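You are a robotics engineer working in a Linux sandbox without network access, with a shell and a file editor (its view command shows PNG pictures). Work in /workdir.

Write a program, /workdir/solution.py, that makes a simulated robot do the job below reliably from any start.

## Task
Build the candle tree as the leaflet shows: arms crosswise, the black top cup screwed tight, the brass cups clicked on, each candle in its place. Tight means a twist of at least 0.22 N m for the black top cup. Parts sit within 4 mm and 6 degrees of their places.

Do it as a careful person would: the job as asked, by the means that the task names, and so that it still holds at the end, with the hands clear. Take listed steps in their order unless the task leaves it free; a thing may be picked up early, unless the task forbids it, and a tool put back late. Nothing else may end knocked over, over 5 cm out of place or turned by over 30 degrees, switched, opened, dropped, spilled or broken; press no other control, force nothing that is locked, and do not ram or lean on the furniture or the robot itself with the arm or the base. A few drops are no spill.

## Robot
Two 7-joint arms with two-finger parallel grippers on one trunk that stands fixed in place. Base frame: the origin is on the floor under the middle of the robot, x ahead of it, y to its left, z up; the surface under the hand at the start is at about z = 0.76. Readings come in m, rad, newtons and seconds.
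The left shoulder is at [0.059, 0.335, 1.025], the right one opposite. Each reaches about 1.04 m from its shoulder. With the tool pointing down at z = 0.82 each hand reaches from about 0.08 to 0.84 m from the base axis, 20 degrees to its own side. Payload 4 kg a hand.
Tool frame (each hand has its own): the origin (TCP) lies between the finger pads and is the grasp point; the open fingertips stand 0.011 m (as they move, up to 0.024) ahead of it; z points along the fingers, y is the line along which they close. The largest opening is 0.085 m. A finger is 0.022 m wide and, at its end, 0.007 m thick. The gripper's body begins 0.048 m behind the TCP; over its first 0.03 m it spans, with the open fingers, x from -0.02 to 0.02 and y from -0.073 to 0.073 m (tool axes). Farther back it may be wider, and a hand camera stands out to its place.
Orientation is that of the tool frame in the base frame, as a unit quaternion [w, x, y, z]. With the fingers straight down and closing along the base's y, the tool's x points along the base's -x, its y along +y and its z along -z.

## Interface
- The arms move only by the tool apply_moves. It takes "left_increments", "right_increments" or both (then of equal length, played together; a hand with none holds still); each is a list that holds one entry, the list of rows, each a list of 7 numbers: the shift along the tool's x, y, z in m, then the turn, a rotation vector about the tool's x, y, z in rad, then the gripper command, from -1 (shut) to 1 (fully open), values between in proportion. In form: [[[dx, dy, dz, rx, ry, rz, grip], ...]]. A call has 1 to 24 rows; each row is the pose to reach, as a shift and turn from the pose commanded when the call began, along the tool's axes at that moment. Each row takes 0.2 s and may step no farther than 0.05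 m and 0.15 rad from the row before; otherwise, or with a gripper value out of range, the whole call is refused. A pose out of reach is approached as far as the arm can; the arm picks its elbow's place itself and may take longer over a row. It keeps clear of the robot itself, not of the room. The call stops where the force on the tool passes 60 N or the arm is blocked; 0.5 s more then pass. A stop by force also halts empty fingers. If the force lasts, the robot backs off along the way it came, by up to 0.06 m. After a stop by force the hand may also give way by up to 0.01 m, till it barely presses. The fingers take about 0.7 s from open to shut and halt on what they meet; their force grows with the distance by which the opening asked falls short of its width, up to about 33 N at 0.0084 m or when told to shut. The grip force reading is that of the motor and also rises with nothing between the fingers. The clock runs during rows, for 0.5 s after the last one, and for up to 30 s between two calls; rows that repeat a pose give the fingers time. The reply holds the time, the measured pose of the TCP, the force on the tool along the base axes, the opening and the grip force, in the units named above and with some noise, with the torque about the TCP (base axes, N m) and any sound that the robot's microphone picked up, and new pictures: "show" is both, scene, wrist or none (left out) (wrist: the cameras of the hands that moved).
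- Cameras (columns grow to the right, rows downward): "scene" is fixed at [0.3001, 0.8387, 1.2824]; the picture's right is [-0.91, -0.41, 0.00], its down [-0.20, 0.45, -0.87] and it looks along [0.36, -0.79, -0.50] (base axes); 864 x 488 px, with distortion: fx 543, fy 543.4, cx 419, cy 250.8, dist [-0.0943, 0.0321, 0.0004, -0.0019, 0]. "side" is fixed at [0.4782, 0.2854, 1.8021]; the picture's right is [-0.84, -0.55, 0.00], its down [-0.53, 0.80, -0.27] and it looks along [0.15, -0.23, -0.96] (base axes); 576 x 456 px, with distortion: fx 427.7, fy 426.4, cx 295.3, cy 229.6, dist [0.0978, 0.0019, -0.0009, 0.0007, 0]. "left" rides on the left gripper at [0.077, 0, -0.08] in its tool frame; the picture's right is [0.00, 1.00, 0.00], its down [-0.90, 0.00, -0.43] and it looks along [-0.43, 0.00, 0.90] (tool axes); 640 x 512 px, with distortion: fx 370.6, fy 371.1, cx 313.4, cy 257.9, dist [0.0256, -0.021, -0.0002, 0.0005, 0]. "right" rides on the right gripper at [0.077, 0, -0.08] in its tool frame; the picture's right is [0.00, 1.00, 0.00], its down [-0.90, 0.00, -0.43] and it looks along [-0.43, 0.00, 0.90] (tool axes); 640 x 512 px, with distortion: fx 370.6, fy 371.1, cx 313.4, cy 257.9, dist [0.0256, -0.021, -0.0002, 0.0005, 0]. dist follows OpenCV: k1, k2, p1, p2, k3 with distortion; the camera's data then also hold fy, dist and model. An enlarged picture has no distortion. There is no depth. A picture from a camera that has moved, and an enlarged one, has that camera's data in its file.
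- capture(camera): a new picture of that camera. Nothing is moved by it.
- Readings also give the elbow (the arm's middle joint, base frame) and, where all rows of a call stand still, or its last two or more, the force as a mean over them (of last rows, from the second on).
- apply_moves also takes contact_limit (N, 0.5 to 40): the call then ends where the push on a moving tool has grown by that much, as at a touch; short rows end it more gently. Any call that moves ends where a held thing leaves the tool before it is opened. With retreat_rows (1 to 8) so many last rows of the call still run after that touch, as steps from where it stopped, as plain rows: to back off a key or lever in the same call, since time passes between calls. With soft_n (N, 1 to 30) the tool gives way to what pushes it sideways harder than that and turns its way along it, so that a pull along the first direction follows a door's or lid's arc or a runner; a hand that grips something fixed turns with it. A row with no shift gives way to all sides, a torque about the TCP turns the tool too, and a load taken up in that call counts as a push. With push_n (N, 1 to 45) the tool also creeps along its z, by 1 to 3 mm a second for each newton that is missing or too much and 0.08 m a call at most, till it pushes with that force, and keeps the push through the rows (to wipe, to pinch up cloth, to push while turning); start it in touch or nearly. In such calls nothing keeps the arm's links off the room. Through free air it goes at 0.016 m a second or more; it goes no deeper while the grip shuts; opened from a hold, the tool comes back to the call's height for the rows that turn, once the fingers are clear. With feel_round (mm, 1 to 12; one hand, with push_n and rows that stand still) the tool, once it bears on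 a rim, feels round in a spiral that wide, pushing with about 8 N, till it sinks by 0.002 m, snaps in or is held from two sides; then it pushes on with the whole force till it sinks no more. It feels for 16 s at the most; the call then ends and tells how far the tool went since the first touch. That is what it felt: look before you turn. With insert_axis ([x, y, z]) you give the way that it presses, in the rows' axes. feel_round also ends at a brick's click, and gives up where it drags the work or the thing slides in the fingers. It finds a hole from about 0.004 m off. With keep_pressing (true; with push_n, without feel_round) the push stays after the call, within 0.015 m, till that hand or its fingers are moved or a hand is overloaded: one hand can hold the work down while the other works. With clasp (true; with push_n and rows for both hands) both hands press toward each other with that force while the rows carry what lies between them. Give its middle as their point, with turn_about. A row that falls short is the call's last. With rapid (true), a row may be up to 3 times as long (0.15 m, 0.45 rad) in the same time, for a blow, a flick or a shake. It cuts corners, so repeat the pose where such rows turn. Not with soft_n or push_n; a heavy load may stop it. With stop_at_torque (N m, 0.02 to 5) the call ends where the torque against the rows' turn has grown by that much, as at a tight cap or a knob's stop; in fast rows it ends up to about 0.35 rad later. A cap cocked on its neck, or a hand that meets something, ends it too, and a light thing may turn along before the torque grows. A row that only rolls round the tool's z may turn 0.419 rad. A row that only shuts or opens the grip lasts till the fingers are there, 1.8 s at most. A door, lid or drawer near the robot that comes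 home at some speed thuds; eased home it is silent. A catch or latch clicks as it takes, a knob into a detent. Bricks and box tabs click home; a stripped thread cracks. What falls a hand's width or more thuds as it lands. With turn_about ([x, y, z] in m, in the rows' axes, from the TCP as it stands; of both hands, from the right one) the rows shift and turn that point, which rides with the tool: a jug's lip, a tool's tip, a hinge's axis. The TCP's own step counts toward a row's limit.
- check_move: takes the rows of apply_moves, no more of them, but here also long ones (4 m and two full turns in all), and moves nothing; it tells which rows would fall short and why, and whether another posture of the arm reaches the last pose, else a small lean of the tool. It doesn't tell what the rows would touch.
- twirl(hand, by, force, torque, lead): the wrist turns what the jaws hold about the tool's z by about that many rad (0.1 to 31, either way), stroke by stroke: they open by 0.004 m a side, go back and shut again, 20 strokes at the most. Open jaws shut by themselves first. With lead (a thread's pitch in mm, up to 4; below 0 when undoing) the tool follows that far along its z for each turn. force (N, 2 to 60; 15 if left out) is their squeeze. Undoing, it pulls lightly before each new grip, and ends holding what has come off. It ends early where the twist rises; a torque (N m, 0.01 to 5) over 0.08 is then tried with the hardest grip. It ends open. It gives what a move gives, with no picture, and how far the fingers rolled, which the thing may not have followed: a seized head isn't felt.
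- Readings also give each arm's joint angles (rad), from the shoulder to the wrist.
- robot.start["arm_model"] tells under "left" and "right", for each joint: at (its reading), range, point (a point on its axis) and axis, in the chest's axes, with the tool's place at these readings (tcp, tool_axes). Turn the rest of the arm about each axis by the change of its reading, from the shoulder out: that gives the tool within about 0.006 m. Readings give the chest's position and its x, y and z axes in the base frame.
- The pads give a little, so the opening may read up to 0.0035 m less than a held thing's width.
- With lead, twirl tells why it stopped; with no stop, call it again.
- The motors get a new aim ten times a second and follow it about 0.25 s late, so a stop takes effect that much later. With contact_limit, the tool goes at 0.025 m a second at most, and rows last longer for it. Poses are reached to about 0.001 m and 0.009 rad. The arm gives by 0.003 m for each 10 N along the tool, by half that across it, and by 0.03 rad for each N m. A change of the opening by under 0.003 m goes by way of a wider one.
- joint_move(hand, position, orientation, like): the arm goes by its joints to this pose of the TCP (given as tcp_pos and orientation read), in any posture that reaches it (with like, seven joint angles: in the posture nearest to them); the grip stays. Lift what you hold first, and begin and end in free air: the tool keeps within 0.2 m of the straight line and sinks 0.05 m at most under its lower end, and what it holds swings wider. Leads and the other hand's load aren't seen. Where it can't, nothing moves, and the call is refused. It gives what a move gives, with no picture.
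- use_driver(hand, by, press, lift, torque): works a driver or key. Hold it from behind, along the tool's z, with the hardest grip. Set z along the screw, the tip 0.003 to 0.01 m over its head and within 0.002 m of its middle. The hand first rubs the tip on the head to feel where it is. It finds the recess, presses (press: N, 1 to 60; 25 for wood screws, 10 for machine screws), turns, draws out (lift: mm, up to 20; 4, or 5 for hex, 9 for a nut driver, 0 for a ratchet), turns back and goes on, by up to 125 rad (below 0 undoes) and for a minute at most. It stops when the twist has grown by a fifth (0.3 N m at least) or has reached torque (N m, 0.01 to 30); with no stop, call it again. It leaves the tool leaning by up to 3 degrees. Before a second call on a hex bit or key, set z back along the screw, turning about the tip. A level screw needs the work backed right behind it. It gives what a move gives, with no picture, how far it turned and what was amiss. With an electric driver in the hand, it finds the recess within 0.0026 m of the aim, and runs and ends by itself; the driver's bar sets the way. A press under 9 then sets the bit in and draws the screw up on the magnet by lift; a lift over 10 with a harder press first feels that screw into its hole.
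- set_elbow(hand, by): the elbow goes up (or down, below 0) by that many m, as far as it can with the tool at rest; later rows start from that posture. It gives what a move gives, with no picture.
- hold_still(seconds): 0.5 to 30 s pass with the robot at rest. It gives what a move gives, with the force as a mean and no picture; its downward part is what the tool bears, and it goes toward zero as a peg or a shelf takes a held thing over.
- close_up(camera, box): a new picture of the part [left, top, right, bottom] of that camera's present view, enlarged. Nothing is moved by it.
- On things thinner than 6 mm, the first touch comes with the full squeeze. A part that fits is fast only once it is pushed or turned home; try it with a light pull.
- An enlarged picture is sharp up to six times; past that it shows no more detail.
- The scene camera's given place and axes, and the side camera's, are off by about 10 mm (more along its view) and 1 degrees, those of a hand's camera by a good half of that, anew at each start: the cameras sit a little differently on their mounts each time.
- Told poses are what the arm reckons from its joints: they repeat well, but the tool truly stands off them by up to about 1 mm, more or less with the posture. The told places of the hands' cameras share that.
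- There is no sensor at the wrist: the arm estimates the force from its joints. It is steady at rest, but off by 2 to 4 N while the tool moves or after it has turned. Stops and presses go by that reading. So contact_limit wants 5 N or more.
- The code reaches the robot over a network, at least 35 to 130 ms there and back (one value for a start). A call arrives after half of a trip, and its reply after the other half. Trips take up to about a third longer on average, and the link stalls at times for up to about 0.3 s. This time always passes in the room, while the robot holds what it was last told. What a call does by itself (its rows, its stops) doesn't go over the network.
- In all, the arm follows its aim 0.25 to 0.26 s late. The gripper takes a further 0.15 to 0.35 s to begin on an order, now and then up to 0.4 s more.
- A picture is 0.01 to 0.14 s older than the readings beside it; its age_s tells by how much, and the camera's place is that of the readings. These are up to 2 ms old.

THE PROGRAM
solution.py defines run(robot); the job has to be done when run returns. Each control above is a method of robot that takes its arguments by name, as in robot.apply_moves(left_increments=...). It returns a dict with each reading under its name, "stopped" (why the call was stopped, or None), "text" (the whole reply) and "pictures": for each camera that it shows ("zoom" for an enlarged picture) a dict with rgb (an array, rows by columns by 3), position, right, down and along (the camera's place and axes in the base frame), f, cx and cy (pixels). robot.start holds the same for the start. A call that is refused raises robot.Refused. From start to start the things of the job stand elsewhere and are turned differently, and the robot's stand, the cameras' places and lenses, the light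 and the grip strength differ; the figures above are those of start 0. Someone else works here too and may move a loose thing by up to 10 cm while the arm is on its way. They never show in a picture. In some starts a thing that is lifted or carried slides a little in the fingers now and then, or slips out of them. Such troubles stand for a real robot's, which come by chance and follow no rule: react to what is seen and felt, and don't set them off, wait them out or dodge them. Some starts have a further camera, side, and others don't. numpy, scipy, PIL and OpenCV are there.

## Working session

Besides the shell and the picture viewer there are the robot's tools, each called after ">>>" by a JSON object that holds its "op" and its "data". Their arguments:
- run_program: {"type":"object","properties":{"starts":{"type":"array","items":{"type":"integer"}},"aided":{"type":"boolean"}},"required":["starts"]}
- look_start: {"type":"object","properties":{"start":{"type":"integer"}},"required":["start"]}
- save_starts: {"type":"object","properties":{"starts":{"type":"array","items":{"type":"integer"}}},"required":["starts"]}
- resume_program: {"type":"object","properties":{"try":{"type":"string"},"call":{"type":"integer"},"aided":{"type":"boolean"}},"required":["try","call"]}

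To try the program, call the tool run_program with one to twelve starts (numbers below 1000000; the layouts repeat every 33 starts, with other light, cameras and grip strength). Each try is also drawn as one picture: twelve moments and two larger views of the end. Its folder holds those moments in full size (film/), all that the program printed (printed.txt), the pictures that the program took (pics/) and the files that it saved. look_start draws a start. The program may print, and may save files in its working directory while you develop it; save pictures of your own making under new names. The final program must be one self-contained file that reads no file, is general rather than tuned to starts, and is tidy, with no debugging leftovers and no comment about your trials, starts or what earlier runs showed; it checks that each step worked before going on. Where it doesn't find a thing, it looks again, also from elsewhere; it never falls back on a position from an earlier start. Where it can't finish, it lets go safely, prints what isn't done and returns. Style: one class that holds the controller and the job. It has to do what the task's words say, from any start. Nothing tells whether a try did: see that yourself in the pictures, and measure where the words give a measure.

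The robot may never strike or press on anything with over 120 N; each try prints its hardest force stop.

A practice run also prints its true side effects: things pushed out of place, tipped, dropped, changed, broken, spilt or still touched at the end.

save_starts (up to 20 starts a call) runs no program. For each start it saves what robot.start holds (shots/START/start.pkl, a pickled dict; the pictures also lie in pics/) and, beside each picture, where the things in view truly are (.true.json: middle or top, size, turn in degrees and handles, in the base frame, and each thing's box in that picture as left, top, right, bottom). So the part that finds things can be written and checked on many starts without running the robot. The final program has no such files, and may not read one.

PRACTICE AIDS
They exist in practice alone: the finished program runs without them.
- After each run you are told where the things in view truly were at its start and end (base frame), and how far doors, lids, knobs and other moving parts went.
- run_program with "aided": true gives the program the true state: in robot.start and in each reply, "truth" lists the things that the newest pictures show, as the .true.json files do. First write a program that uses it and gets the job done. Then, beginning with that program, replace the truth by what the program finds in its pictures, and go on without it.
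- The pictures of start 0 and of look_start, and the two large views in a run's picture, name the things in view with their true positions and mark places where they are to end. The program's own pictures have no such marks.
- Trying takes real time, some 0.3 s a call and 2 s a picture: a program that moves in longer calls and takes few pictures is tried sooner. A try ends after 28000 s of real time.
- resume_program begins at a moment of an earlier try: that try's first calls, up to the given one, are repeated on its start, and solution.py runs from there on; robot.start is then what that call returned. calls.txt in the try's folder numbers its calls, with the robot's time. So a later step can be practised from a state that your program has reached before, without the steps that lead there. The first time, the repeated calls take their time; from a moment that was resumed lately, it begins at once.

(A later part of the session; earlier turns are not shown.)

```bash
cd /workdir && sed -n 318,515p src/f_job.py
```

```text
        ahead, aside = ((0, 0), (0.04, 0.09), (-0.03, -0.09))[self.surveys % 3]
        outward = np.sign(SHOULDERS[hand.side][1])
        hand.opening, hand.grip, views, tools = WIDE_OPEN, None, [], []
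        for x, y in ((0.45, 0.5), (0.45, 0.3), (0.45, 0.1), (0.7, 0.1), (0.7, 0.3), (0.7, 0.5)):
            with suppress(OutOfReach):
                self.travel(hand, perch((x + ahead, 0.02 + outward * y + aside, TABLE + 0.42)))
            views.append(view_of(self.robot.capture(camera=hand.side)["pictures"][hand.side]))
            tools.append(self.tool(hand))
        self.park(hand)
        if hand.mount_trust < 0.85:
            hand.mount, hand.mount_trust = find_mount(views)
            hand.lens, hand.size = views[0].lens, views[0].size
            hand.tone = np.median([tones(view.levels[3][:40]) for view in views], (0, 1, 2))
        return [situate(view, hand.mount, tool, WIDE_OPEN, hand.tone)
                for view, tool in zip(views, tools)]

    def find_tree(self, views):
        """Finds the base anew, and by its arms how it is turned."""
        yaw = 0 if self.tree is None else heading(self.tree[:3, 0])
        poses = [on_table(base.pose) @ spin(yaw)
                 for base in find(BASE, views, 1, [])[:1] if base.rank > 0.15]
        if self.has_arms():
            form = assembly(self.built(np.eye(4)))
            poses = [self.tree] + [pose @ spin(angle) for pose in poses
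                                   for angle in np.arange(-1.5, 1.6, 0.15)]
            tries = [fit(form, pose, best_views(views, Record(form=BASE, pose=pose), 3),
                         (8, 5, 3, 1.5), (8, 8, 0.4, 0.002, 0.002, 0.1)) for pose in poses]
            poses = [on_table(max(tries, key=lambda each: each.quality).pose)]
        if not poses:
            raise Trouble("the base isn't to be seen")
        self.tree = poses[0]

    def find_loose(self, form, views, count):
        """The likeliest loose parts of a form; if some are lacking, also those on the base."""
        for foot in (BASE, POST):
            known = [Record(form=foot, pose=self.tree)] + self.built()[1:] + self.loose
            parts = [part for part in find(form, views, count, known) if part.rank > 0.2]
            if len(parts) >= count:
                break
        for part in parts:
            doubts = sum(other.form is form and norm(middle_of(other) - middle_of(part)) < 0.01
                         for other in self.doubted)
            part.pose, part.rank = at_rest(part), part.rank * 0.4 ** doubts
            part.sure = form.sort != "arm" and lean(part.pose) < 0.01 and part.rank > 0.4
        return sorted(parts, key=lambda part: -part.rank)[:count]

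    def survey(self, place):
        """Finds the base, the loose parts and what else is on the table.

        After a setback, the part for the place in hand may or may not have ended on the tree.
        """
        views = [view for hand in self.hands.values() for view in self.sweep(hand)]
        self.surveys += 1
        self.find_tree(views)
        if self.ground is not None and not done(place):
            place.filled = self.in_place(place)
        self.loose = []
        wanted = [place.form for place in self.places if not place.filled]
        for form in {form.name: form for form in wanted}.values():
            self.loose += self.find_loose(form, views, sum(each is form for each in wanted))
        self.ground, self.area = ground_of(views, self.built() + self.loose)
        if not self.has_arms():
            self.measure_post()

    # -----------------------------------------------------------------------------------------
    # Handling parts
    # -----------------------------------------------------------------------------------------

    def choose(self, ways):
        """The first of some transfers that an arm can follow from where it is."""
        ways = sorted(ways, key=lambda way: way.cost + 0.3 * self.hands[way.side].parked)[:16]
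        for way in sorted(ways, key=lambda way: way.side != ways[0].side):
            hand, scene = self.enlist(way.side), self.scene(way.part)
            load = Record(form=way.part.form, pose=inverse(way.grip.pose))
            poses = (route(scene, way.side, hand.aim, way.pick, self.outfit(way.grip))
                     + route(scene, way.side, way.pick, way.goal @ way.grip.pose,
                             self.outfit(way.grip, load)))
            if "short" not in self.robot.check_move(**self.rows(hand, poses))["text"]:
                return way
        return None

    def take(self, way):
        """Grips a loose part, looking at it from above and once more before the fingers shut."""
        hand, part, pick = self.enlist(way.side), way.part, way.pick
        hand.grip, hand.opening = way.grip, way.grip.gape
        self.travel(hand, self.over(hand, pick, 0.04))
        for height in (hand.aim[2, 3] - pick[2, 3], 0):
            seen = self.sight(hand, part) or self.miss(part)
            seen.pose = at_rest(seen)
            correction = displacement(part, seen)
            pick, part.pose = correction @ pick, correction @ part.pose
            if height:
                self.go(hand, shifted(pick, UP * height), shifted(pick, UP * MM), contact_limit=8)
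                if self.short_of(hand, pick) > 4 * MM and not self.lower(hand, pick[2, 3], 0.003):
                    raise Trouble(f"the hand met something over the {part.form.name}")
        self.settle(hand, pick, MM)
        self.shut_on(hand, part.form)
        self.loose = [other for other in self.loose if other is not part]
        return hand

    def shut_on(self, hand, form):
        self.set_fingers(hand, 0.0)
        if not -4.5 * MM < self.width(hand) - hand.grip.width < 3 * MM:
            raise Trouble(f"the fingers didn't get hold of the {form.name}")
        hand.load = Record(form=form, pose=inverse(hand.grip.pose), clicked=False)

    def let_go(self, hand):
        hand.load = None
        self.set_fingers(hand, hand.grip.gape)

    def set_down(self, hand, goal):
        """Lays the held part on the table."""
        self.travel(hand, self.over(hand, goal @ inverse(hand.load.pose), 0.02))
        with suppress(Trouble):
            self.look_in_hand(hand)
        part, put = Record(form=hand.load.form, pose=goal), goal @ inverse(hand.load.pose)
        self.settle(hand, shifted(put, 0.012 * UP), 1.5 * MM)
        for _ in range(2):
            if self.short_of(hand, put) > 2 * MM:
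                self.lower(hand, put[2, 3] - 0.5 * MM, 0.002)
        self.let_go(hand)
        part.pose, part.sure = at_rest(part), part.form.sort != "arm" and lean(goal) < 0.01
        self.loose.append(part)
        self.rise(hand)

    def spare_poses(self, part):
        """Yields groups of poses for a part where there is room, the upright ones first."""
        scene = self.scene(part)
        for lying in (False, True):
            for spot in free_spots(scene, self.area, part, self.tree[:3, 3]):
                if len(poses := resting_poses(scene, part.form, spot, lying)):
                    yield poses

    def set_aside(self, part, suits):
        """Moves a loose part to a free place where it suits; tells whether that could be done."""
        if not part.sure:
            self.examine(part)
        scene = self.scene(part)
        holds = usable_grips(scene, part, False)
        for goals in self.spare_poses(part) if holds else []:
            if way := self.choose([way for way in transfers(scene, part, goals, holds)[:16]
                                   if suits(Record(form=part.form, pose=way.goal))]):
                self.set_down(self.take(way), way.goal)
                return True
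        return False

    def roll_out(self, part):
        """Rolls a lying part away from what it lies against; tells whether that could be done."""
        lies = part.form.sort != "arm" and abs(part.pose[2, 2]) < 0.5
        if not (way := lies and best_roll(self.scene(part), part)):
            return False
        hand = self.enlist(way.side)
        hand.grip, hand.opening = way.grip, way.grip.gape
        self.travel(hand, shifted(way.press, 0.015 * UP))
        self.settle(hand, hand.aim, MM)
        self.go(hand, way.press, shifted(way.press, way.shift), pace=0.002, contact_limit=15)
        part.pose, part.sure = shifted(part.pose, way.shift / 2), False
        self.rise(hand)
        return True

    def put_away(self, hand):
        """Frees a hand of its load: where there is room, or else right under it."""
        if self.rise(hand):
            held = Record(form=hand.load.form, pose=self.tool(hand) @ hand.load.pose)
            for goals in self.spare_poses(held):
                puts = goals @ inverse(hand.load.pose)
                costs = strain(hand.side, puts) + crowding(self.scene(), puts, hand.grip)
                if costs.min() < np.inf:
                    with suppress(OutOfReach):
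                        return self.set_down(hand, goals[costs.argmin()])
        self.lower(hand, TABLE + 0.025, 0.004)
        self.let_go(hand)

    def short_of(self, hand, seat):
        return self.tool(hand)[2, 3] - seat[2, 3]

    def feel_in(self, hand):
        """Feels round for the hole, pressing lightly."""
        self.go(hand, hand.aim, rest=2, push_n=8, feel_round=2.5,
                insert_axis=(-hand.aim[2, :3]).tolist())

    def vantage(self, hand, seat, target):
        """A pose near a seat from which the camera sees a target past the held part."""
        load = hand.load
        if load.form.sort == "arm":
            return self.over(hand, shifted(seat, 0.05 * seat[:3, 1]))
        back = np.cross(seat[:3, 1], UP)
        camera = Record(pose=hand.mount, lens=hand.lens)
        top_row = project(camera, placed(load.pose, load.form.edges[:, :3]))[:, 1].min()
        for distance in np.r_[0.04:0.12:0.015, 0.025:-0.2:-0.015, 0.04]:
            pose = self.over(hand, shifted(seat, distance * back))
            if 20 < project(camera, placed(inverse(pose), target + 0.008 * back))[1] < top_row:
                break
        return pose

    def line_up(self, hand, place, local):
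        """Brings the held part just over its place; returns the tool's pose at the seat."""
        def seat(height=0.0):
```

```bash
cd /workdir && cat src/a_geom.py src/b_parts.py
```

```text
"""Builds the candle tree of the leaflet with two arms and their hand cameras."""
from contextlib import suppress
from functools import cache
from itertools import product
from types import SimpleNamespace as Record

import cv2
import numpy as np
from scipy.spatial.transform import Rotation

UP = np.array([0.0, 0.0, 1.0])
MM = 0.001
TABLE = 0.76


# ---------------------------------------------------------------------------------------------
# Poses (4 x 4 matrices)
# ---------------------------------------------------------------------------------------------

def norm(vectors):
    return np.linalg.norm(vectors, axis=-1)


def unit(vectors):
    return vectors / (norm(vectors)[..., None] + 1e-12)


def turn(vector):
    return Rotation.from_rotvec(np.array(vector, float)).as_matrix()


def turn_of(matrix):
    return Rotation.from_matrix(matrix[..., :3, :3]).as_rotvec()


def pose_of(position=(0, 0, 0), axes=np.eye(3)):
    pose = np.eye(4)
    pose[:3, :3], pose[:3, 3] = axes, position
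    return pose


def inverse(pose):
    return np.linalg.inv(pose)


def placed(pose, points):
    return np.asarray(points) @ pose[:3, :3].T + pose[:3, 3]


def shifted(pose, shift):
    return pose_of(shift) @ pose


def turned(pose, vector, about):
    axes = turn(vector)
    return pose_of(about - axes @ about, axes) @ pose


def spin(angle):
    return pose_of(axes=turn(UP * angle))


def heading(vector):
    return np.arctan2(vector[..., 1], vector[..., 0])


def on_table(pose):
    return pose_of((*pose[:2, 3], TABLE)) @ spin(heading(pose[:3, 0]))


def wrapped(angle, period=2 * np.pi):
    return (angle + period / 2) % period - period / 2


def lean(pose):
    return np.arccos(np.clip(pose[2, 2], -1, 1))


def swing(start, end):
    """The shortest turn that takes one direction to another."""
    axis = np.cross(start, end)
    return unit(axis) * np.arctan2(norm(axis), start @ end)


# ---------------------------------------------------------------------------------------------
# Shapes
# ---------------------------------------------------------------------------------------------

def solid(profile, creases=(), core=(0, 0), at=(0, 0), facets=16, weight=1, hollow=False):
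    """A profile of (radius, height) in mm, swept round a rectangle, as samples of its edges."""
    profile = np.array(profile, float)
    angles = (np.arange(4)[:, None] + np.linspace(0, 1, facets + 1)).ravel() * np.pi / 2
    hubs = np.repeat([(1, 1), (-1, 1), (-1, -1), (1, -1)], facets + 1, 0) * core + at
    if not any(core):
        angles = np.arange(4 * facets) * np.pi / 2 / facets
        hubs = hubs[:len(angles)]
    spokes = np.stack([np.cos(angles), np.sin(angles), 0 * angles], 1)
    mesh = (np.pad(hubs, ((0, 0), (0, 1)))[:, None] + spokes[:, None] * profile[:, :1]
            + UP * profile[:, 1:])
    slopes = unit(np.diff(profile, axis=0))
    faces = unit(spokes + np.roll(spokes, -1, 0))[:, None] * slopes[:, 1:] - UP * slopes[:, :1]
    edges = []
    for k in range(len(mesh)):
        for j in range(len(slopes)):
            if j and slopes[j - 1, 0] * slopes[j, 1] > slopes[j - 1, 1] * slopes[j, 0]:
                edges.append((mesh[k - 1, j], mesh[k, j], *faces[k - 1, j - 1:j + 1], j in creases))
            if slopes[j, 1] > 0.1:
                edges.append((mesh[k, j], mesh[k, j + 1], faces[k - 1, j], faces[k, j], False))
    samples = []
    for start, end, one, other, crease in edges:
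        length = norm(end - start)
        count = int(np.ceil(length / 2.5))
        samples += [[*(start + (end - start) * (i + 0.5) / count) * MM, *(end - start) / length,
                     *one, *other, crease, weight * length / count] for i in range(count)]
    section = np.zeros((600, 300), np.uint8)
    if not hollow:
        cv2.fillPoly(section, [np.int32(np.round((profile + [0, 1]) * 4))], 1)
    return Record(edges=np.array(samples), core=np.array(core) * MM, at=np.r_[at, 0] * MM,
                  section=cv2.erode(section, np.ones((3, 3))) > 0)


def within(solids, points):
    """Which of the points, given in the shape's own frame, lie in its material."""
    found = np.zeros(points.shape[:-1], bool)
    for body in solids:
        x, y, z = np.moveaxis(points - body.at, -1, 0)
        radius = np.hypot(np.maximum(abs(x) - body.core[0], 0), np.maximum(abs(y) - body.core[1], 0))
        found |= body.section[np.clip(z * 4000 + 4.5, 0, 599).astype(int),
                              np.minimum(radius * 4000 + 0.5, 299).astype(int)]
    return found


def shape(*solids, reversible=False, **facts):
    edges = np.vstack([body.edges for body in solids])
    low, high = edges[:, :3].min(0), edges[:, :3].max(0)
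    grid = np.stack(np.meshgrid(*map(np.arange, low, high, [2 * MM] * 3)), -1).reshape(-1, 3)
    middle = UP * high[2] / 2
    return Record(solids=solids, edges=edges, skin=np.r_[edges[:, :3], grid[within(solids, grid)]],
                  height=high[2], middle=middle, reach=norm(edges[:, :3] - middle).max(),
                  reversible=reversible, **facts)


def assembly(parts):
    """Upright parts, square to each other, as one shape. Those with play only hide the others."""
    solids = []
    for part in parts:
        axes = part.pose[:3, :3]
        for body in part.form.solids:
            edges = body.edges[:0 if part.form.sort in ("bead", "candle") else None].copy()
            edges[:, :12] = (edges[:, :12].reshape(-1, 3) @ axes.T).reshape(-1, 12)
            edges[:, :3] += part.pose[:3, 3]
            solids.append(Record(edges=edges, core=np.abs(axes[:2, :2] @ body.core),
                                 at=placed(part.pose, body.at), section=body.section))
    return shape(*solids, sort="base", name="tree")


def outline(form, pose, eye):
    """Visible edge points of a shape, their outward normals, lengths and which are silhouette."""
    eye = placed(inverse(pose), eye)
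    edges = form.edges
    rays = unit(eye - edges[:, :3])
    front = (rays[:, None] * edges[:, 6:12].reshape(-1, 2, 3)).sum(2) > 0
    rim = front[:, 0] != front[:, 1]
    keep = np.flatnonzero(rim | front.all(1) & (edges[:, 12] > 0))
    steps = np.geomspace(0.8 * MM, max(50 * MM, 0.8 * form.height), 24)[:, None]
    keep = keep[~within(form.solids, edges[keep, None, :3] + rays[keep, None] * steps).any(1)]
    edges = edges[keep]
    normals = unit(np.cross(edges[:, 3:6], rays[keep]))
    normals *= np.sign((normals * (edges[:, 6:9] + edges[:, 9:12])).sum(1) + 1e-9)[:, None]
    lengths = edges[:, 13] * norm(np.cross(edges[:, 3:6], rays[keep]))
    return placed(pose, edges[:, :3]), normals @ pose[:3, :3].T, lengths, rim[keep]
from a_geom import *  #-


def bead(outside, rings, **facts):
    top = outside[-1][1]
    bore = [(6.3, top / 2), (6.3, 2), (7.8, 0)]
    profile = bore + outside + [(radius, top - level) for radius, level in bore[::-1]]
    creases = [index for ring in rings for index in (ring, len(profile) - 1 - ring)]
    return shape(solid(profile, creases), sort="bead", **facts)


def cup(outside, **facts):
    profile = [(0, 0), *outside, (14, 12), (14, 30), (12.1, 30), (10.6, 27), (10.6, 12), (0, 12)]
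    return shape(solid(profile, (4, 6, 7)), sort="cup", width=28 * MM, **facts)


def candle(colour):
    profile = [(0, 0), (9, 0), (10.2, 2), (10.2, 66), (8.1, 71.5), (2.4, 76.3), (0, 76.3)]
    return shape(solid(profile, facets=10), sort="candle", colour=colour, radius=10.2 * MM,
                 width=20.4 * MM, name=colour + " candle")


def arm(span, name):
    bar = solid([(0, 0), (7.2, 0), (7.2, 10), (0, 10)], (2,), (span + 6.6, 6.6), facets=5)
    hole = solid([(1, 10), (0, 10), (0, 0)], (1,), (4.35, 4.35), facets=1, weight=2, hollow=True)
    studs = [solid([(0, 10), (3, 10), (3, 18), (0, 18)], (2,), at=(x, 0), facets=5, weight=3)
             for x in (-span, span)]
    return shape(bar, hole, *studs, sort="arm", colour="walnut", radius=14 * MM, width=28 * MM,
                 span=span * MM, name=name)


BASE = shape(solid([(0, 0), (70, 0), (70, 9.3), (68.6, 10.5), (12, 22), (0, 22)], facets=24),
             solid([(0, 24), (0, 124)], core=(4, 4), facets=1),
             solid([(3.6, 140.5), (3.05, 142), (0, 142)], (1,), facets=6),
             sort="base", colour="slate", radius=70 * MM, width=8 * MM, name="base")
POST = shape(*BASE.solids[1:], sort="base", radius=20 * MM, name="post")
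GREEN_BEAD = bead([(18.3, 0), (19.9, 3.2), (20, 13), (12, 30)], (1, 2, 3), colour="green",
                  radius=20 * MM, width=40 * MM, name="green bead")
RED_BEAD = bead([(11, 0), (17, 6), (19.5, 13), (19.5, 23), (17, 30), (11, 36)], (1, 2, 3),
                colour="red", radius=19.5 * MM, width=39 * MM, name="red bead", reversible=True)
WHITE_BEAD = bead([(11.5, 0), (13, 2), (13, 24), (11.5, 26)], (1, 2), colour="white",
                  radius=13 * MM, width=26 * MM, name="white bead", reversible=True)
LONG_ARM, SHORT_ARM = arm(98, "long arm"), arm(60, "short arm")
TOP_CUP = cup([(9, 0), (9, 9.5), (15.2, 9.5), (17.5, 12)], colour="black", radius=17.5 * MM,
              name="black top cup")
BRASS_CUP = cup([(8.5, 0), (8.5, 9.5), (18.5, 9.5), (21, 12)], colour="brass", radius=21 * MM,
                name="brass cup")
GREEN_CANDLE, WHITE_CANDLE, RED_CANDLE = candle("green"), candle("white"), candle("red")


def fingertip(opening):
    """How far the fingertips stand ahead of the TCP."""
    return np.interp(opening, (0, 0.03, 0.04, 0.055, 0.07, 0.085),
                     (0.0243, 0.0235, 0.0224, 0.02, 0.0163, 0.0111))


def finger_boxes(opening):
    """Pad, finger and knuckle of the finger on the tool's +y side, as pairs of corners."""
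    inner, tip = opening / 2, fingertip(opening)
    knuckle = 0.062 + 0.13 * opening
    return [((-0.011, inner, tip - 0.038), (0.011, inner + 0.007, tip)),
            ((-0.008, inner + 0.007, tip - 0.038), (0.008, inner + 0.013, tip - 0.005)),
            ((-0.014, inner + 0.002, tip - 0.06), (0.014, inner + 0.032, tip - 0.038)),
            ((-0.02, 0.0, -0.095), (0.02, knuckle, tip - 0.058))]


def corners(low, high):
    return np.stack(np.meshgrid(*zip(low, high)), -1).reshape(-1, 3)
```

```bash
cd /workdir && cat src/c_vision.py src/d_map.py
```

```text
from b_parts import *  #-


# ---------------------------------------------------------------------------------------------
# Pictures
# ---------------------------------------------------------------------------------------------

MOUNT = pose_of((0.0769, 0, -0.079), turn((0, -0.4448, 0)) @ turn(UP * np.pi / 2))
CELL = 2 * MM
MAP_CORNER = np.array([0.2, -0.8])
MAP_SIZE = (440, 840)


def view_of(picture):
    """A picture without distortion, at several scales, with its lens."""
    lens = np.array([[picture["f"], 0, picture["cx"] - 0.5],
                     [0, picture.get("fy", picture["f"]), picture["cy"] - 0.5], [0, 0, 1]])
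    image = np.asarray(picture["rgb"], np.float32)
    if picture.get("dist") is not None:
        maps = cv2.initUndistortRectifyMap(lens, np.array(picture["dist"], float), None, lens,
                                           image.shape[1::-1], cv2.CV_32F)
        image = cv2.remap(image, *maps, cv2.INTER_CUBIC, borderMode=cv2.BORDER_REPLICATE)
    levels = [cv2.GaussianBlur(np.clip(image, 0, 255), (0, 0), 0.6)]
    for _ in range(4):
        levels.append(cv2.pyrDown(levels[-1]))
    return Record(levels=levels, lens=lens, size=np.array(image.shape[1::-1]), pose=MOUNT,
                  clear=np.ones(image.shape[:2], np.uint8), tone=np.zeros(3))


def project(view, points):
    pixels = (points - view.pose[:3, 3]) @ view.pose[:3, :3] @ view.lens.T
    return pixels[..., :2] / np.maximum(pixels[..., 2:], 0.005)


def sampled(image, pixels, **how):
    return cv2.remap(image, pixels.astype(np.float32), None, cv2.INTER_LINEAR, **how)


def paint(mask, view, points, value):
    hull = cv2.convexHull(np.int32(np.round(project(view, points))))
    cv2.fillConvexPoly(mask, hull, value)
    cv2.polylines(mask, [hull], True, value, 3)


def disc(radius):
    return np.uint8(np.hypot(*np.mgrid[-radius:radius + 1, -radius:radius + 1]) < radius + 0.45)


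def grown(image, radius):
    return cv2.dilate(image + np.uint8(0), disc(radius))


def shrunk(image, radius):
    return cv2.erode(image + np.uint8(0), disc(radius))


def tones(colours):
    """Redness, yellowness and lightness on a logarithmic scale."""
    return np.log(colours + 8) @ np.float32([[1, 0, 1 / 3], [-1, 1, 1 / 3], [0, -1, 1 / 3]])


def situate(view, mount, tool, opening, table_tone):
    """Gives a view its place in the room, its fingers' mask and the table's tone in it."""
    view.pose = mount
    for box in finger_boxes(opening):
        for side in (1, -1):
            paint(view.clear, view, corners(*box) * (1, side, 1), 0)
    view.pose, view.tool = tool @ mount, tool
    seen = tones(view.levels[3]).reshape(-1, 3)
    table = seen[(np.abs(seen - table_tone) < (0.05, 0.05, 0.6)).all(1)]
    view.tone = np.median(table, 0) if len(table) > 0.15 * len(seen) else table_tone
    return view


def tinted(colour, view, colours):
    """Which pixels show a material, judged against the tone of the table."""
    red, yellow, light = np.moveaxis(tones(colours) - view.tone, -1, 0)
    grey = (np.abs(red + 0.12) < 0.11) & (np.abs(yellow - red) < 0.1)
    return {"red": lambda: (red > 0.35) & (yellow < 0.05),
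            "green": lambda: (red < -0.3) & (yellow > 0),
            "brass": lambda: (yellow - red > 0.17) & (red > -0.14) & (yellow > 0.1),
            "white": lambda: (red > -0.175) & (red < -0.05) & (np.abs(yellow + 0.03) < 0.105)
            & (light > -0.2) & (yellow - red + 0.15 * light > 0.035),
            "black": lambda: grey & (light < -0.55),
            "slate": lambda: grey & (red < -0.06) & (red > -0.2) & (light < 0),
            "walnut": lambda: (red > 0.03) & (red < 0.3) & (np.abs(yellow - red + 0.11) < 0.065),
            "beech": lambda: (red > 0) & (red < 0.2) & (yellow > 0.1) & (yellow - red > 0.03),
            "mat": lambda: (red < -0.14) & (red > -0.33) & (yellow < -0.11) & (light > -0.7),
            "table": lambda: (np.abs(red) < 0.075) & (np.abs(yellow - 0.85 * red) < 0.04)
            & (light > -0.9)}[colour]()


def edges_near(view, points, normals, reach):
    """Offsets and strengths of the picture's edges along each normal, and the colours there."""
    shown = sampled(view.clear, project(view, points[None]))[0] + 1e-6
    depth = np.average((points - view.pose[:3, 3]) @ view.pose[:3, 2], weights=shown)
    pixel = max(depth, 0.03) / view.lens[0, 0]
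    reach = max(reach, 2 * pixel)
    level = int(np.clip(np.log2(reach / pixel / 5), 0, len(view.levels) - 1))
    step = 0.7 * pixel * 2 ** level
    count = int(np.ceil(reach / step)) + 3
    along = np.arange(-count, count + 1) * step
    pixels = project(view, points[:, None] + normals[:, None] * along[:, None])
    seen = sampled(view.clear, pixels[:, count - 2:count + 3]).all(1)
    colours = sampled(view.levels[level], pixels / 2 ** level, borderMode=cv2.BORDER_REPLICATE)
    change = norm(colours[:, 3:-1] - colours[:, 1:-3])
    before, here, after = change[:, :-2], change[:, 1:-1], change[:, 2:]
    peak = (here > before) & (here >= after) & seen[:, None]
    fraction = np.clip((after - before) / (4 * here - 2 * before - 2 * after + 1e-6), -0.5, 0.5)
    return Record(offset=along[3:-3] + step * fraction, seen=seen, pixel=pixel, reach=reach,
                  strength=peak * here / (norm(colours[:, 3:-3]) + 60),
                  inner=colours[:, :-6], outer=colours[:, 6:])


def best_edges(found, expected=0.0):
    """For each point the distance to its likeliest edge, and how far that can be trusted."""
    miss = found.offset - np.reshape(expected, (-1, 1))
    merit = np.minimum(found.strength, 0.25) ** 0.7 * np.exp(-2 * (miss / found.reach) ** 2)
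    choice = np.arange(len(miss)), merit.argmax(1)
    trust = np.clip(found.strength[choice] / 0.07 - 0.25, 0, 1)
    return miss[choice], trust / (1 + (2.5 * miss[choice] / found.reach) ** 2) ** 2


def find_mount(views):
    """Where a camera sits on its hand, from the edges of the open fingers' pads."""
    lines = [((11, 44.14, -25), (11, 44.14, 6), 16), ((11, 49.23, -25), (11, 49.23, 6), 16),
             ((11, 45, -26.18), (11, 48.3, -26.18), 4), ((-7, 42.6, 11.14), (7, 42.6, 11.14), 10),
             ((-10.81, 42.6, -22), (-10.81, 42.6, 6), 12)]
    samples = np.array([np.multiply([point * MM, unit(np.subtract(end, start))], (1, side, 1))
                        for side in (1, -1) for start, end, count in lines
                        for point in np.linspace(start, end, count)])
    points, tangents = samples[:, 0], samples[:, 1]
    view = Record(**vars(views[0]))
    view.levels = [np.mean(same, 0) for same in zip(*(each.levels for each in views))]
    normals = unit(np.cross(tangents, points - MOUNT[:3, 3]))
    shifts = np.mgrid[-12:13, -12:13, -20:21].reshape(3, -1).T * MM
    light = np.log(view.levels[1].mean(2) + 20)
    one, other = (sampled(light, project(view, points + side * normals - shifts[:, None]) / 2,
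                          borderMode=cv2.BORDER_REPLICATE) for side in (-MM, MM))
    view.pose = shifted(MOUNT, shifts[np.minimum(np.abs(one - other), 0.35).sum(1).argmax()])
    for reach in (2, 1.5, 1, 1, 0.7, 0.7):
        eye = view.pose[:3, 3]
        normals = unit(np.cross(tangents, points - eye))
        miss, trust = best_edges(edges_near(view, points, normals, reach * MM))
        slope = -np.hstack([normals, np.cross(points - eye, normals)])
        step = np.linalg.solve(slope.T * trust @ slope + 2e-4 * np.eye(6), slope.T @ (trust * miss))
        view.pose = shifted(turned(view.pose, step[3:], eye), step[:3])
    return view.pose, trust.mean()


def fit(form, pose, views, reaches, spread, prior=None):
    """Moves a shape till its edges lie on those of the views.

    The search narrows through reaches (mm). Spread tells how far the pose may be from the prior:
    three shifts in mm and three turns in rad. Blur may swell the outline, and of several views each
    may be a little off by itself. Quality is the share of the silhouette that was found; evidence
    also counts the creases, and ranks different attitudes at one place.
    """
    prior = pose if prior is None else prior
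    far = np.array([norm(view.pose[:3, 3] - pose[:3, 3]) for view in views])
    slack = far * (1.5e-3 if len(views) > 1 else 1e-6)
    swell = 0.3 * np.mean(far / [view.lens[0, 0] for view in views])
    stiffness = np.r_[np.array(spread) * (MM, MM, MM, 1, 1, 1), swell, np.repeat(slack, 2)] ** -2.0
    step = np.zeros(len(stiffness))
    for reach in reaches:
        middle = placed(pose, form.middle)
        matches = []
        for index, view in enumerate(views):
            points, normals, lengths, rim = outline(form, pose, view.pose[:3, 3])
            found = edges_near(view, points, normals, reach * MM + 1.5 * slack[index])
            found.reach = max(reach * MM, 2 * found.pixel)
            if form.sort != "base":
                inside = tinted(form.colour, view, found.inner[rim])
                found.strength[rim] *= np.where(inside, 1, 0.5)
            slope = np.zeros((len(points), len(step)))
            slope[:, :7] = np.c_[normals, np.cross(points - middle, normals), rim]
            slope[:, 7 + 2 * index:9 + 2 * index] = normals @ view.pose[:3, :2]
            matches.append((found, slope, lengths * found.seen, rim))
        strayed, step[:6] = np.zeros(len(step)), 0
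        strayed[:6] = *(middle - placed(prior, form.middle)), *turn_of(pose @ inverse(prior))
        for _ in range(3):
            normal, pull, tally = np.diag(stiffness), -stiffness * (strayed + step), []
            for found, slope, lengths, rim in matches:
                miss, trust = best_edges(found, slope @ step)
                weight = 0.5 * trust * lengths / ((0.25 * found.reach) ** 2 + (0.15 * MM) ** 2)
                normal, pull = normal + slope.T * weight @ slope, pull + slope.T @ (weight * miss)
                tally.append((trust[rim] @ lengths[rim] / max(lengths[rim].sum(), 40),
                              (trust - np.where(rim, 0.5, 0.2)) @ lengths))
            step += np.linalg.solve(normal, pull)
        pose = shifted(turned(pose, step[3:6], middle), step[:3])
    quality, evidence = np.mean(sorted(tally)[-3:], 0)
    return Record(form=form, pose=pose, quality=quality, evidence=evidence)


def refit(part, view, spread):
    """Fits a part from several first guesses, since its rings are easily taken for each other."""
    tries = [fit(part.form, part.pose, [view], (5, 3, 2, 1.2, 0.8, 0.6), spread)]
    for nudge in ((0, 0, 0), (0, 2, 0), (0, -2, 0), (0, 0, 4), (0, 0, -4)):
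        guess = shifted(part.pose, view.pose[:3, :3] @ nudge * MM)
        tries.append(fit(part.form, guess, [view], (1.5, 1.2, 0.8, 0.6), spread, part.pose))
    return max(tries, key=lambda each: each.evidence)


# ---------------------------------------------------------------------------------------------
# Finding the parts on the table
# ---------------------------------------------------------------------------------------------

def from_above(view, mask, height):
    """A picture's mask, laid on the map's cells at a height over the table."""
    plane = np.array([[0, CELL, MAP_CORNER[0]], [CELL, 0, MAP_CORNER[1]], [0, 0, TABLE + height]])
    plane[:, 2] -= view.pose[:3, 3]
    return cv2.warpPerspective(mask.astype(np.uint8), view.lens @ view.pose[:3, :3].T @ plane,
                               MAP_SIZE[::-1], flags=cv2.INTER_NEAREST | cv2.WARP_INVERSE_MAP)


def patches(views, height, radius, half_length=0.0):
    """Places and headings where the views' masks agree on a round or oblong patch, best first."""
    votes = sum(from_above(view, view.mask & view.clear, height) for view in views)
    voters = sum(from_above(view, view.clear, height) for view in views)
    share = cv2.pyrDown(np.float32(votes / np.maximum(voters, 1.5)))
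    size = int((half_length + radius + 0.02) / CELL / 2)
    x, y = np.mgrid[-size:size + 1, -size:size + 1] * 2 * CELL
    angles = np.linspace(0, np.pi, 1 + int(half_length * 450), endpoint=False)
    scores = []
    for angle in angles:
        along, across = x * np.cos(angle) + y * np.sin(angle), y * np.cos(angle) - x * np.sin(angle)
        beyond = np.hypot(np.maximum(np.abs(along) - half_length, 0), across) - radius
        body, ring = beyond < 0, (beyond > 0.003) & (beyond < 0.015)
        scores.append(cv2.filter2D(share, -1, body / body.sum() - ring / ring.sum()))
    best, angle = np.max(scores, 0), angles[np.argmax(scores, 0)]
    cells = np.argwhere((best > 0.2) & (best >= cv2.dilate(best, np.ones((7, 7)))))
    cells = cells[np.argsort(-best[tuple(cells.T)])]
    return [(MAP_CORNER + cell * 2 * CELL, angle[tuple(cell)]) for cell in cells]


def attitudes(form, middle, angle, lying=False):
    """Poses in which a part may be at a place, the usual one first."""
    if form.sort == "arm":
        turns = [(0, (roll, 0, 0)) for roll in (0, 0.35, -0.35, 0.7, -0.7, 1.57, -1.57, 2.6, -2.6)]
    elif form.sort == "candle" and lying:
        turns = [(0, (0, tip, 0)) for tip in (1.57, -1.57, 1.1, -1.1, 2, -2)]
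    elif form.sort in ("base", "candle"):
        turns = [(0, (0, 0, 0))]
    else:
        tips = (1.57,) if form.reversible else (0.4 if form.sort == "bead" else 0.85, 1.85)
        turns = [(0, (0, 0, 0)), (0, (0, np.pi, 0))]
        turns += [(yaw, (0, tip, 0)) for tip in tips for yaw in np.arange(9) * 0.7]
    return [pose_of(middle, turn(UP * (angle + yaw)) @ turn(tip)) @ pose_of(-form.middle)
            for yaw, tip in turns]


def guesses(form, views, count):
    """Groups of poses in which a part may be, one group for each patch of its colour."""
    def at(seen, middle, half_length=0.0):
        return [attitudes(form, np.r_[place, TABLE + middle], angle, half_length > 0)
                for place, angle in patches(views, seen, form.radius, half_length)[:count]]

    if form is BASE:
        return at(0.01, form.height / 2)
    if form.sort == "arm":
        return at(0.018, 0.018, form.span)
    if form.sort == "candle":
        return at(0.072, 0.045) + at(0.016, 0.016, 0.027)
    return at(form.height / 2 + 0.004, form.height / 2 + 0.004)


def middle_of(part):
    return placed(part.pose, part.form.middle)


def spine(part):
    """Points along the longest line through a part."""
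    form = part.form
    half = ((form.span, 0, 0) if form.sort == "arm"
            else UP * max(form.height / 2 - form.radius, 0))
    return placed(part.pose, form.middle + np.linspace(-1, 1, 15)[:, None] * half)


def gap(one, other):
    return norm(spine(one)[:, None] - spine(other)).min() - one.form.radius - other.form.radius


def underside(part):
    return placed(part.pose, part.form.edges[:, :3])[:, 2].min()


def in_sight(view, part):
    """The share of a part that a view takes in."""
    points = placed(part.pose, part.form.edges[None, ::25, :3])
    return sampled(view.clear, project(view, points)).mean()


def best_views(views, part, count=4):
    """The nearest views that show most of a part."""
    costs = [(norm(view.pose[:3, 3] - part.pose[:3, 3]) - 0.4 * share, index)
             for index, view in enumerate(views) if (share := in_sight(view, part)) > 0.6]
    return [views[index] for _, index in sorted(costs)[:count]]


def shadow_of(parts, view):
    """The pixels of a view that some parts fill."""
    mask = np.zeros_like(view.clear)
    for part in parts:
        for body in part.form.solids:
            paint(mask, view, placed(part.pose, body.edges[:, :3]), 1)
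    return mask


def cover(part, view):
    """How much more of a part's colour shows within its outline than right around it."""
    body = np.zeros_like(view.clear)
    paint(body, view, placed(part.pose, part.form.solids[0].edges[:, :3]), 1)
    inside, ring = shrunk(body, 2) & view.clear, (grown(body, 4) - body) & view.clear
    return cv2.mean(view.mask, inside)[0] - cv2.mean(view.mask, ring)[0]


def studs_show(part, views):
    tops = placed(part.pose, [(side * part.form.span, 0, part.form.height) for side in (1, -1)])
    window = np.mgrid[-9:10, -9:10].reshape(2, -1).T
    brass = [tinted("brass", view, sampled(view.levels[0], project(view, tops)[:, None] + window))
             for view in views]
    return (np.sum(brass, 2).mean(0) > 8).all()


def best_fit(form, poses, views):
    """The attitude that fits best; the others are tried only if the first leaves doubt."""
    spread = (8, 8, 0.5, 0.003, 0.003, 0.001) if form is BASE else (8, 8, 4, 0.3, 0.3, 0.3)
    usual, *others = poses
    tries = [fit(form, usual, views, (8, 8, 5, 4, 3, 2, 1.5), spread)]
    tries[0].evidence += 10 * (lean(usual) < 1 and form.sort != "arm")
    if form.sort == "arm" and studs_show(tries[0], views):
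        others = [pose for pose in others if lean(pose) < 1]
    if tries[0].quality < 0.8 or lean(usual) > 1:
        rough = [fit(form, pose, views, (8, 5, 3), spread) for pose in others]
        tries += [fit(form, each.pose, views, (4, 3, 2, 1.5), spread)
                  for each in sorted(rough, key=lambda each: -each.evidence)[:3]]
    return max(tries, key=lambda each: (underside(each) > TABLE - 8 * MM, each.evidence))


def find(form, views, count, known):
    """The parts of one form that lie about apart from the known ones, likeliest first."""
    for view in views:
        mask = np.uint8(tinted(form.colour, view, view.levels[0]) > shadow_of(known, view))
        widest = 1.7 * form.radius * view.lens[0, 0] / (view.pose[2, 3] - TABLE)
        narrow = cv2.distanceTransform(mask, cv2.DIST_L2, 5) < widest
        view.mask = mask * (cv2.distanceTransform(np.uint8(narrow), cv2.DIST_L2, 5) > 1.4 * widest)
    found = []
    for poses in guesses(form, views, count + 5):
        near = best_views(views, Record(form=form, pose=poses[0]))
        if len(near) > 1:
            part = best_fit(form, poses, near)
            part.rank = part.quality * np.median([cover(part, view) for view in near])
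            part.rank *= max(in_sight(view, part) for view in near) ** 2
            part.rank += 0.25 * (form.sort == "arm" and studs_show(part, near))
            if known:
                away = norm((middle_of(part) - middle_of(known[0])) * (2, 1, 0))
                part.rank *= np.interp(away, (0.5, 0.75), (1, 0.55))
            found.append(part)
    kept = []
    for part in sorted(found, key=lambda each: -each.rank):
        if all(gap(part, other) > -16 * MM for other in kept + known):
            kept.append(part)
    return kept
from c_vision import *  #-


# ---------------------------------------------------------------------------------------------
# The map of heights
# ---------------------------------------------------------------------------------------------

MAT = 0.009
PLACES = np.moveaxis(np.indices(MAP_SIZE), 0, -1) * CELL + MAP_CORNER


def cells_of(points):
    index = np.clip((points[..., :2] - MAP_CORNER) / CELL + 0.5, 0, np.subtract(MAP_SIZE, 1))
    return tuple(np.moveaxis(index.astype(np.int32), -1, 0))


def with_parts(ground, parts):
    heights = np.zeros_like(ground)
    for part in parts:
        points = placed(part.pose, part.form.skin)
        np.maximum.at(heights, cells_of(points), points[:, 2] - TABLE)
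    return np.maximum(ground, shrunk(grown(heights, 1), 1))


def at_rest(part):
    """A part's pose with the noise taken out of a level attitude and of its height."""
    form, middle = part.form, middle_of(part)
    if form.sort == "arm":
        yaw, pitch, roll = Rotation.from_matrix(part.pose[:3, :3]).as_euler("ZYX")
        angles = yaw, pitch * (abs(pitch) > 0.025), roll * (abs(roll) > 0.13)
    else:
        axis = part.pose[:3, 2] * (-1 if form.reversible and lean(part.pose) > np.pi / 2 else 1)
        tip = np.arccos(np.clip(axis[2], -1, 1))
        off_level = wrapped(tip, np.pi if form.sort == "cup" else np.pi / 2)
        angles = heading(axis), tip - off_level * (abs(off_level) < 0.003 / form.reach), 0
    pose = pose_of(middle, Rotation.from_euler("ZYX", angles).as_matrix()) @ pose_of(-form.middle)
    floating = underside(Record(form=form, pose=pose)) - TABLE
    if floating > 0.004:
        floating = (floating - MAT) * (abs(floating - MAT) < 0.002)
    return shifted(pose, -UP * floating)


def ground_of(views, parts):
    """Heights over the table of all that isn't a part, and the area that surely is table.

    Mats, rails and the rack are told by their colours. The strip behind the mats, where the
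    leaflet stands, counts as a steep slope.
    """
    masks = []
    for view in views:
        table, mat, beech = (tinted(colour, view, view.levels[0])
                             for colour in ("table", "mat", "beech"))
        hidden = grown(shadow_of(parts, view), 2)
        beech = shrunk(grown(grown(shrunk(beech > hidden, 1), 1), 12), 12)
        other = grown(shrunk(view.clear > (table | mat | grown(hidden | beech, 4)), 4), 4)
        masks.append(np.dstack([view.clear, mat, beech, other]) * (view.clear > hidden)[..., None])

    def shares(height):
        votes = sum(from_above(view, mask, height) for view, mask in zip(views, masks))
        return np.moveaxis(votes[..., 1:] / np.maximum(votes[..., :1], 1), -1, 0)

    ground, mats = np.zeros(MAP_SIZE, np.float32), []
    mat, beech, other = shares(MAT)
    ground[grown(shrunk(other > 0.7, 4), 5) > 0] = 0.035
    taken = np.uint8(with_parts(0 * ground, parts) > 0)
    blue = grown(shrunk(mat + beech > 0.5, 5), 5)
    blue |= shrunk(grown(blue, 16), 16) & grown(taken, 5)
    for contour in cv2.findContours(blue, cv2.RETR_EXTERNAL, cv2.CHAIN_APPROX_SIMPLE)[0]:
        patch = cv2.fillPoly(np.zeros_like(blue), [contour], 1) > 0
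        if mat[patch].sum() * CELL ** 2 > 0.02:
            mats.append(np.int32(np.round(cv2.boxPoints(cv2.minAreaRect(contour)))))
        ground[patch] = 0.02
    cv2.fillPoly(ground, mats, MAT)
    ground[(shares(0.017)[1] > 0.55) & (shrunk(ground, 3) > 0)] = 0.017
    ground[grown(shrunk(shares(0.029)[1] > 0.55, 4), 4) > 0] = 0.029
    boxes = mats or [cv2.findNonZero(taken)[:, 0]]
    rows, columns = np.indices(MAP_SIZE)
    front, back = max(box[:, 1].min() for box in boxes), min(box[:, 1].max() for box in boxes)
    beside = np.abs(columns - np.clip(columns, *np.sort(np.vstack(boxes)[:, 0])[[0, -1]]))
    ground[(rows < front) & (ground > MAT)] = 0
    behind = (rows - back) * CELL - 0.08
    for part in parts:
        ahead, aside = np.moveaxis(PLACES - middle_of(part)[:2], -1, 0)
        behind = np.minimum(behind, ahead + 0.25 * np.abs(aside) - part.form.radius - 0.028)
    slope = np.float32(np.minimum(1.8 * behind, 0.28))
    return np.maximum(ground, slope), (rows > front + 20) & (rows < back) & (beside < 70)
```

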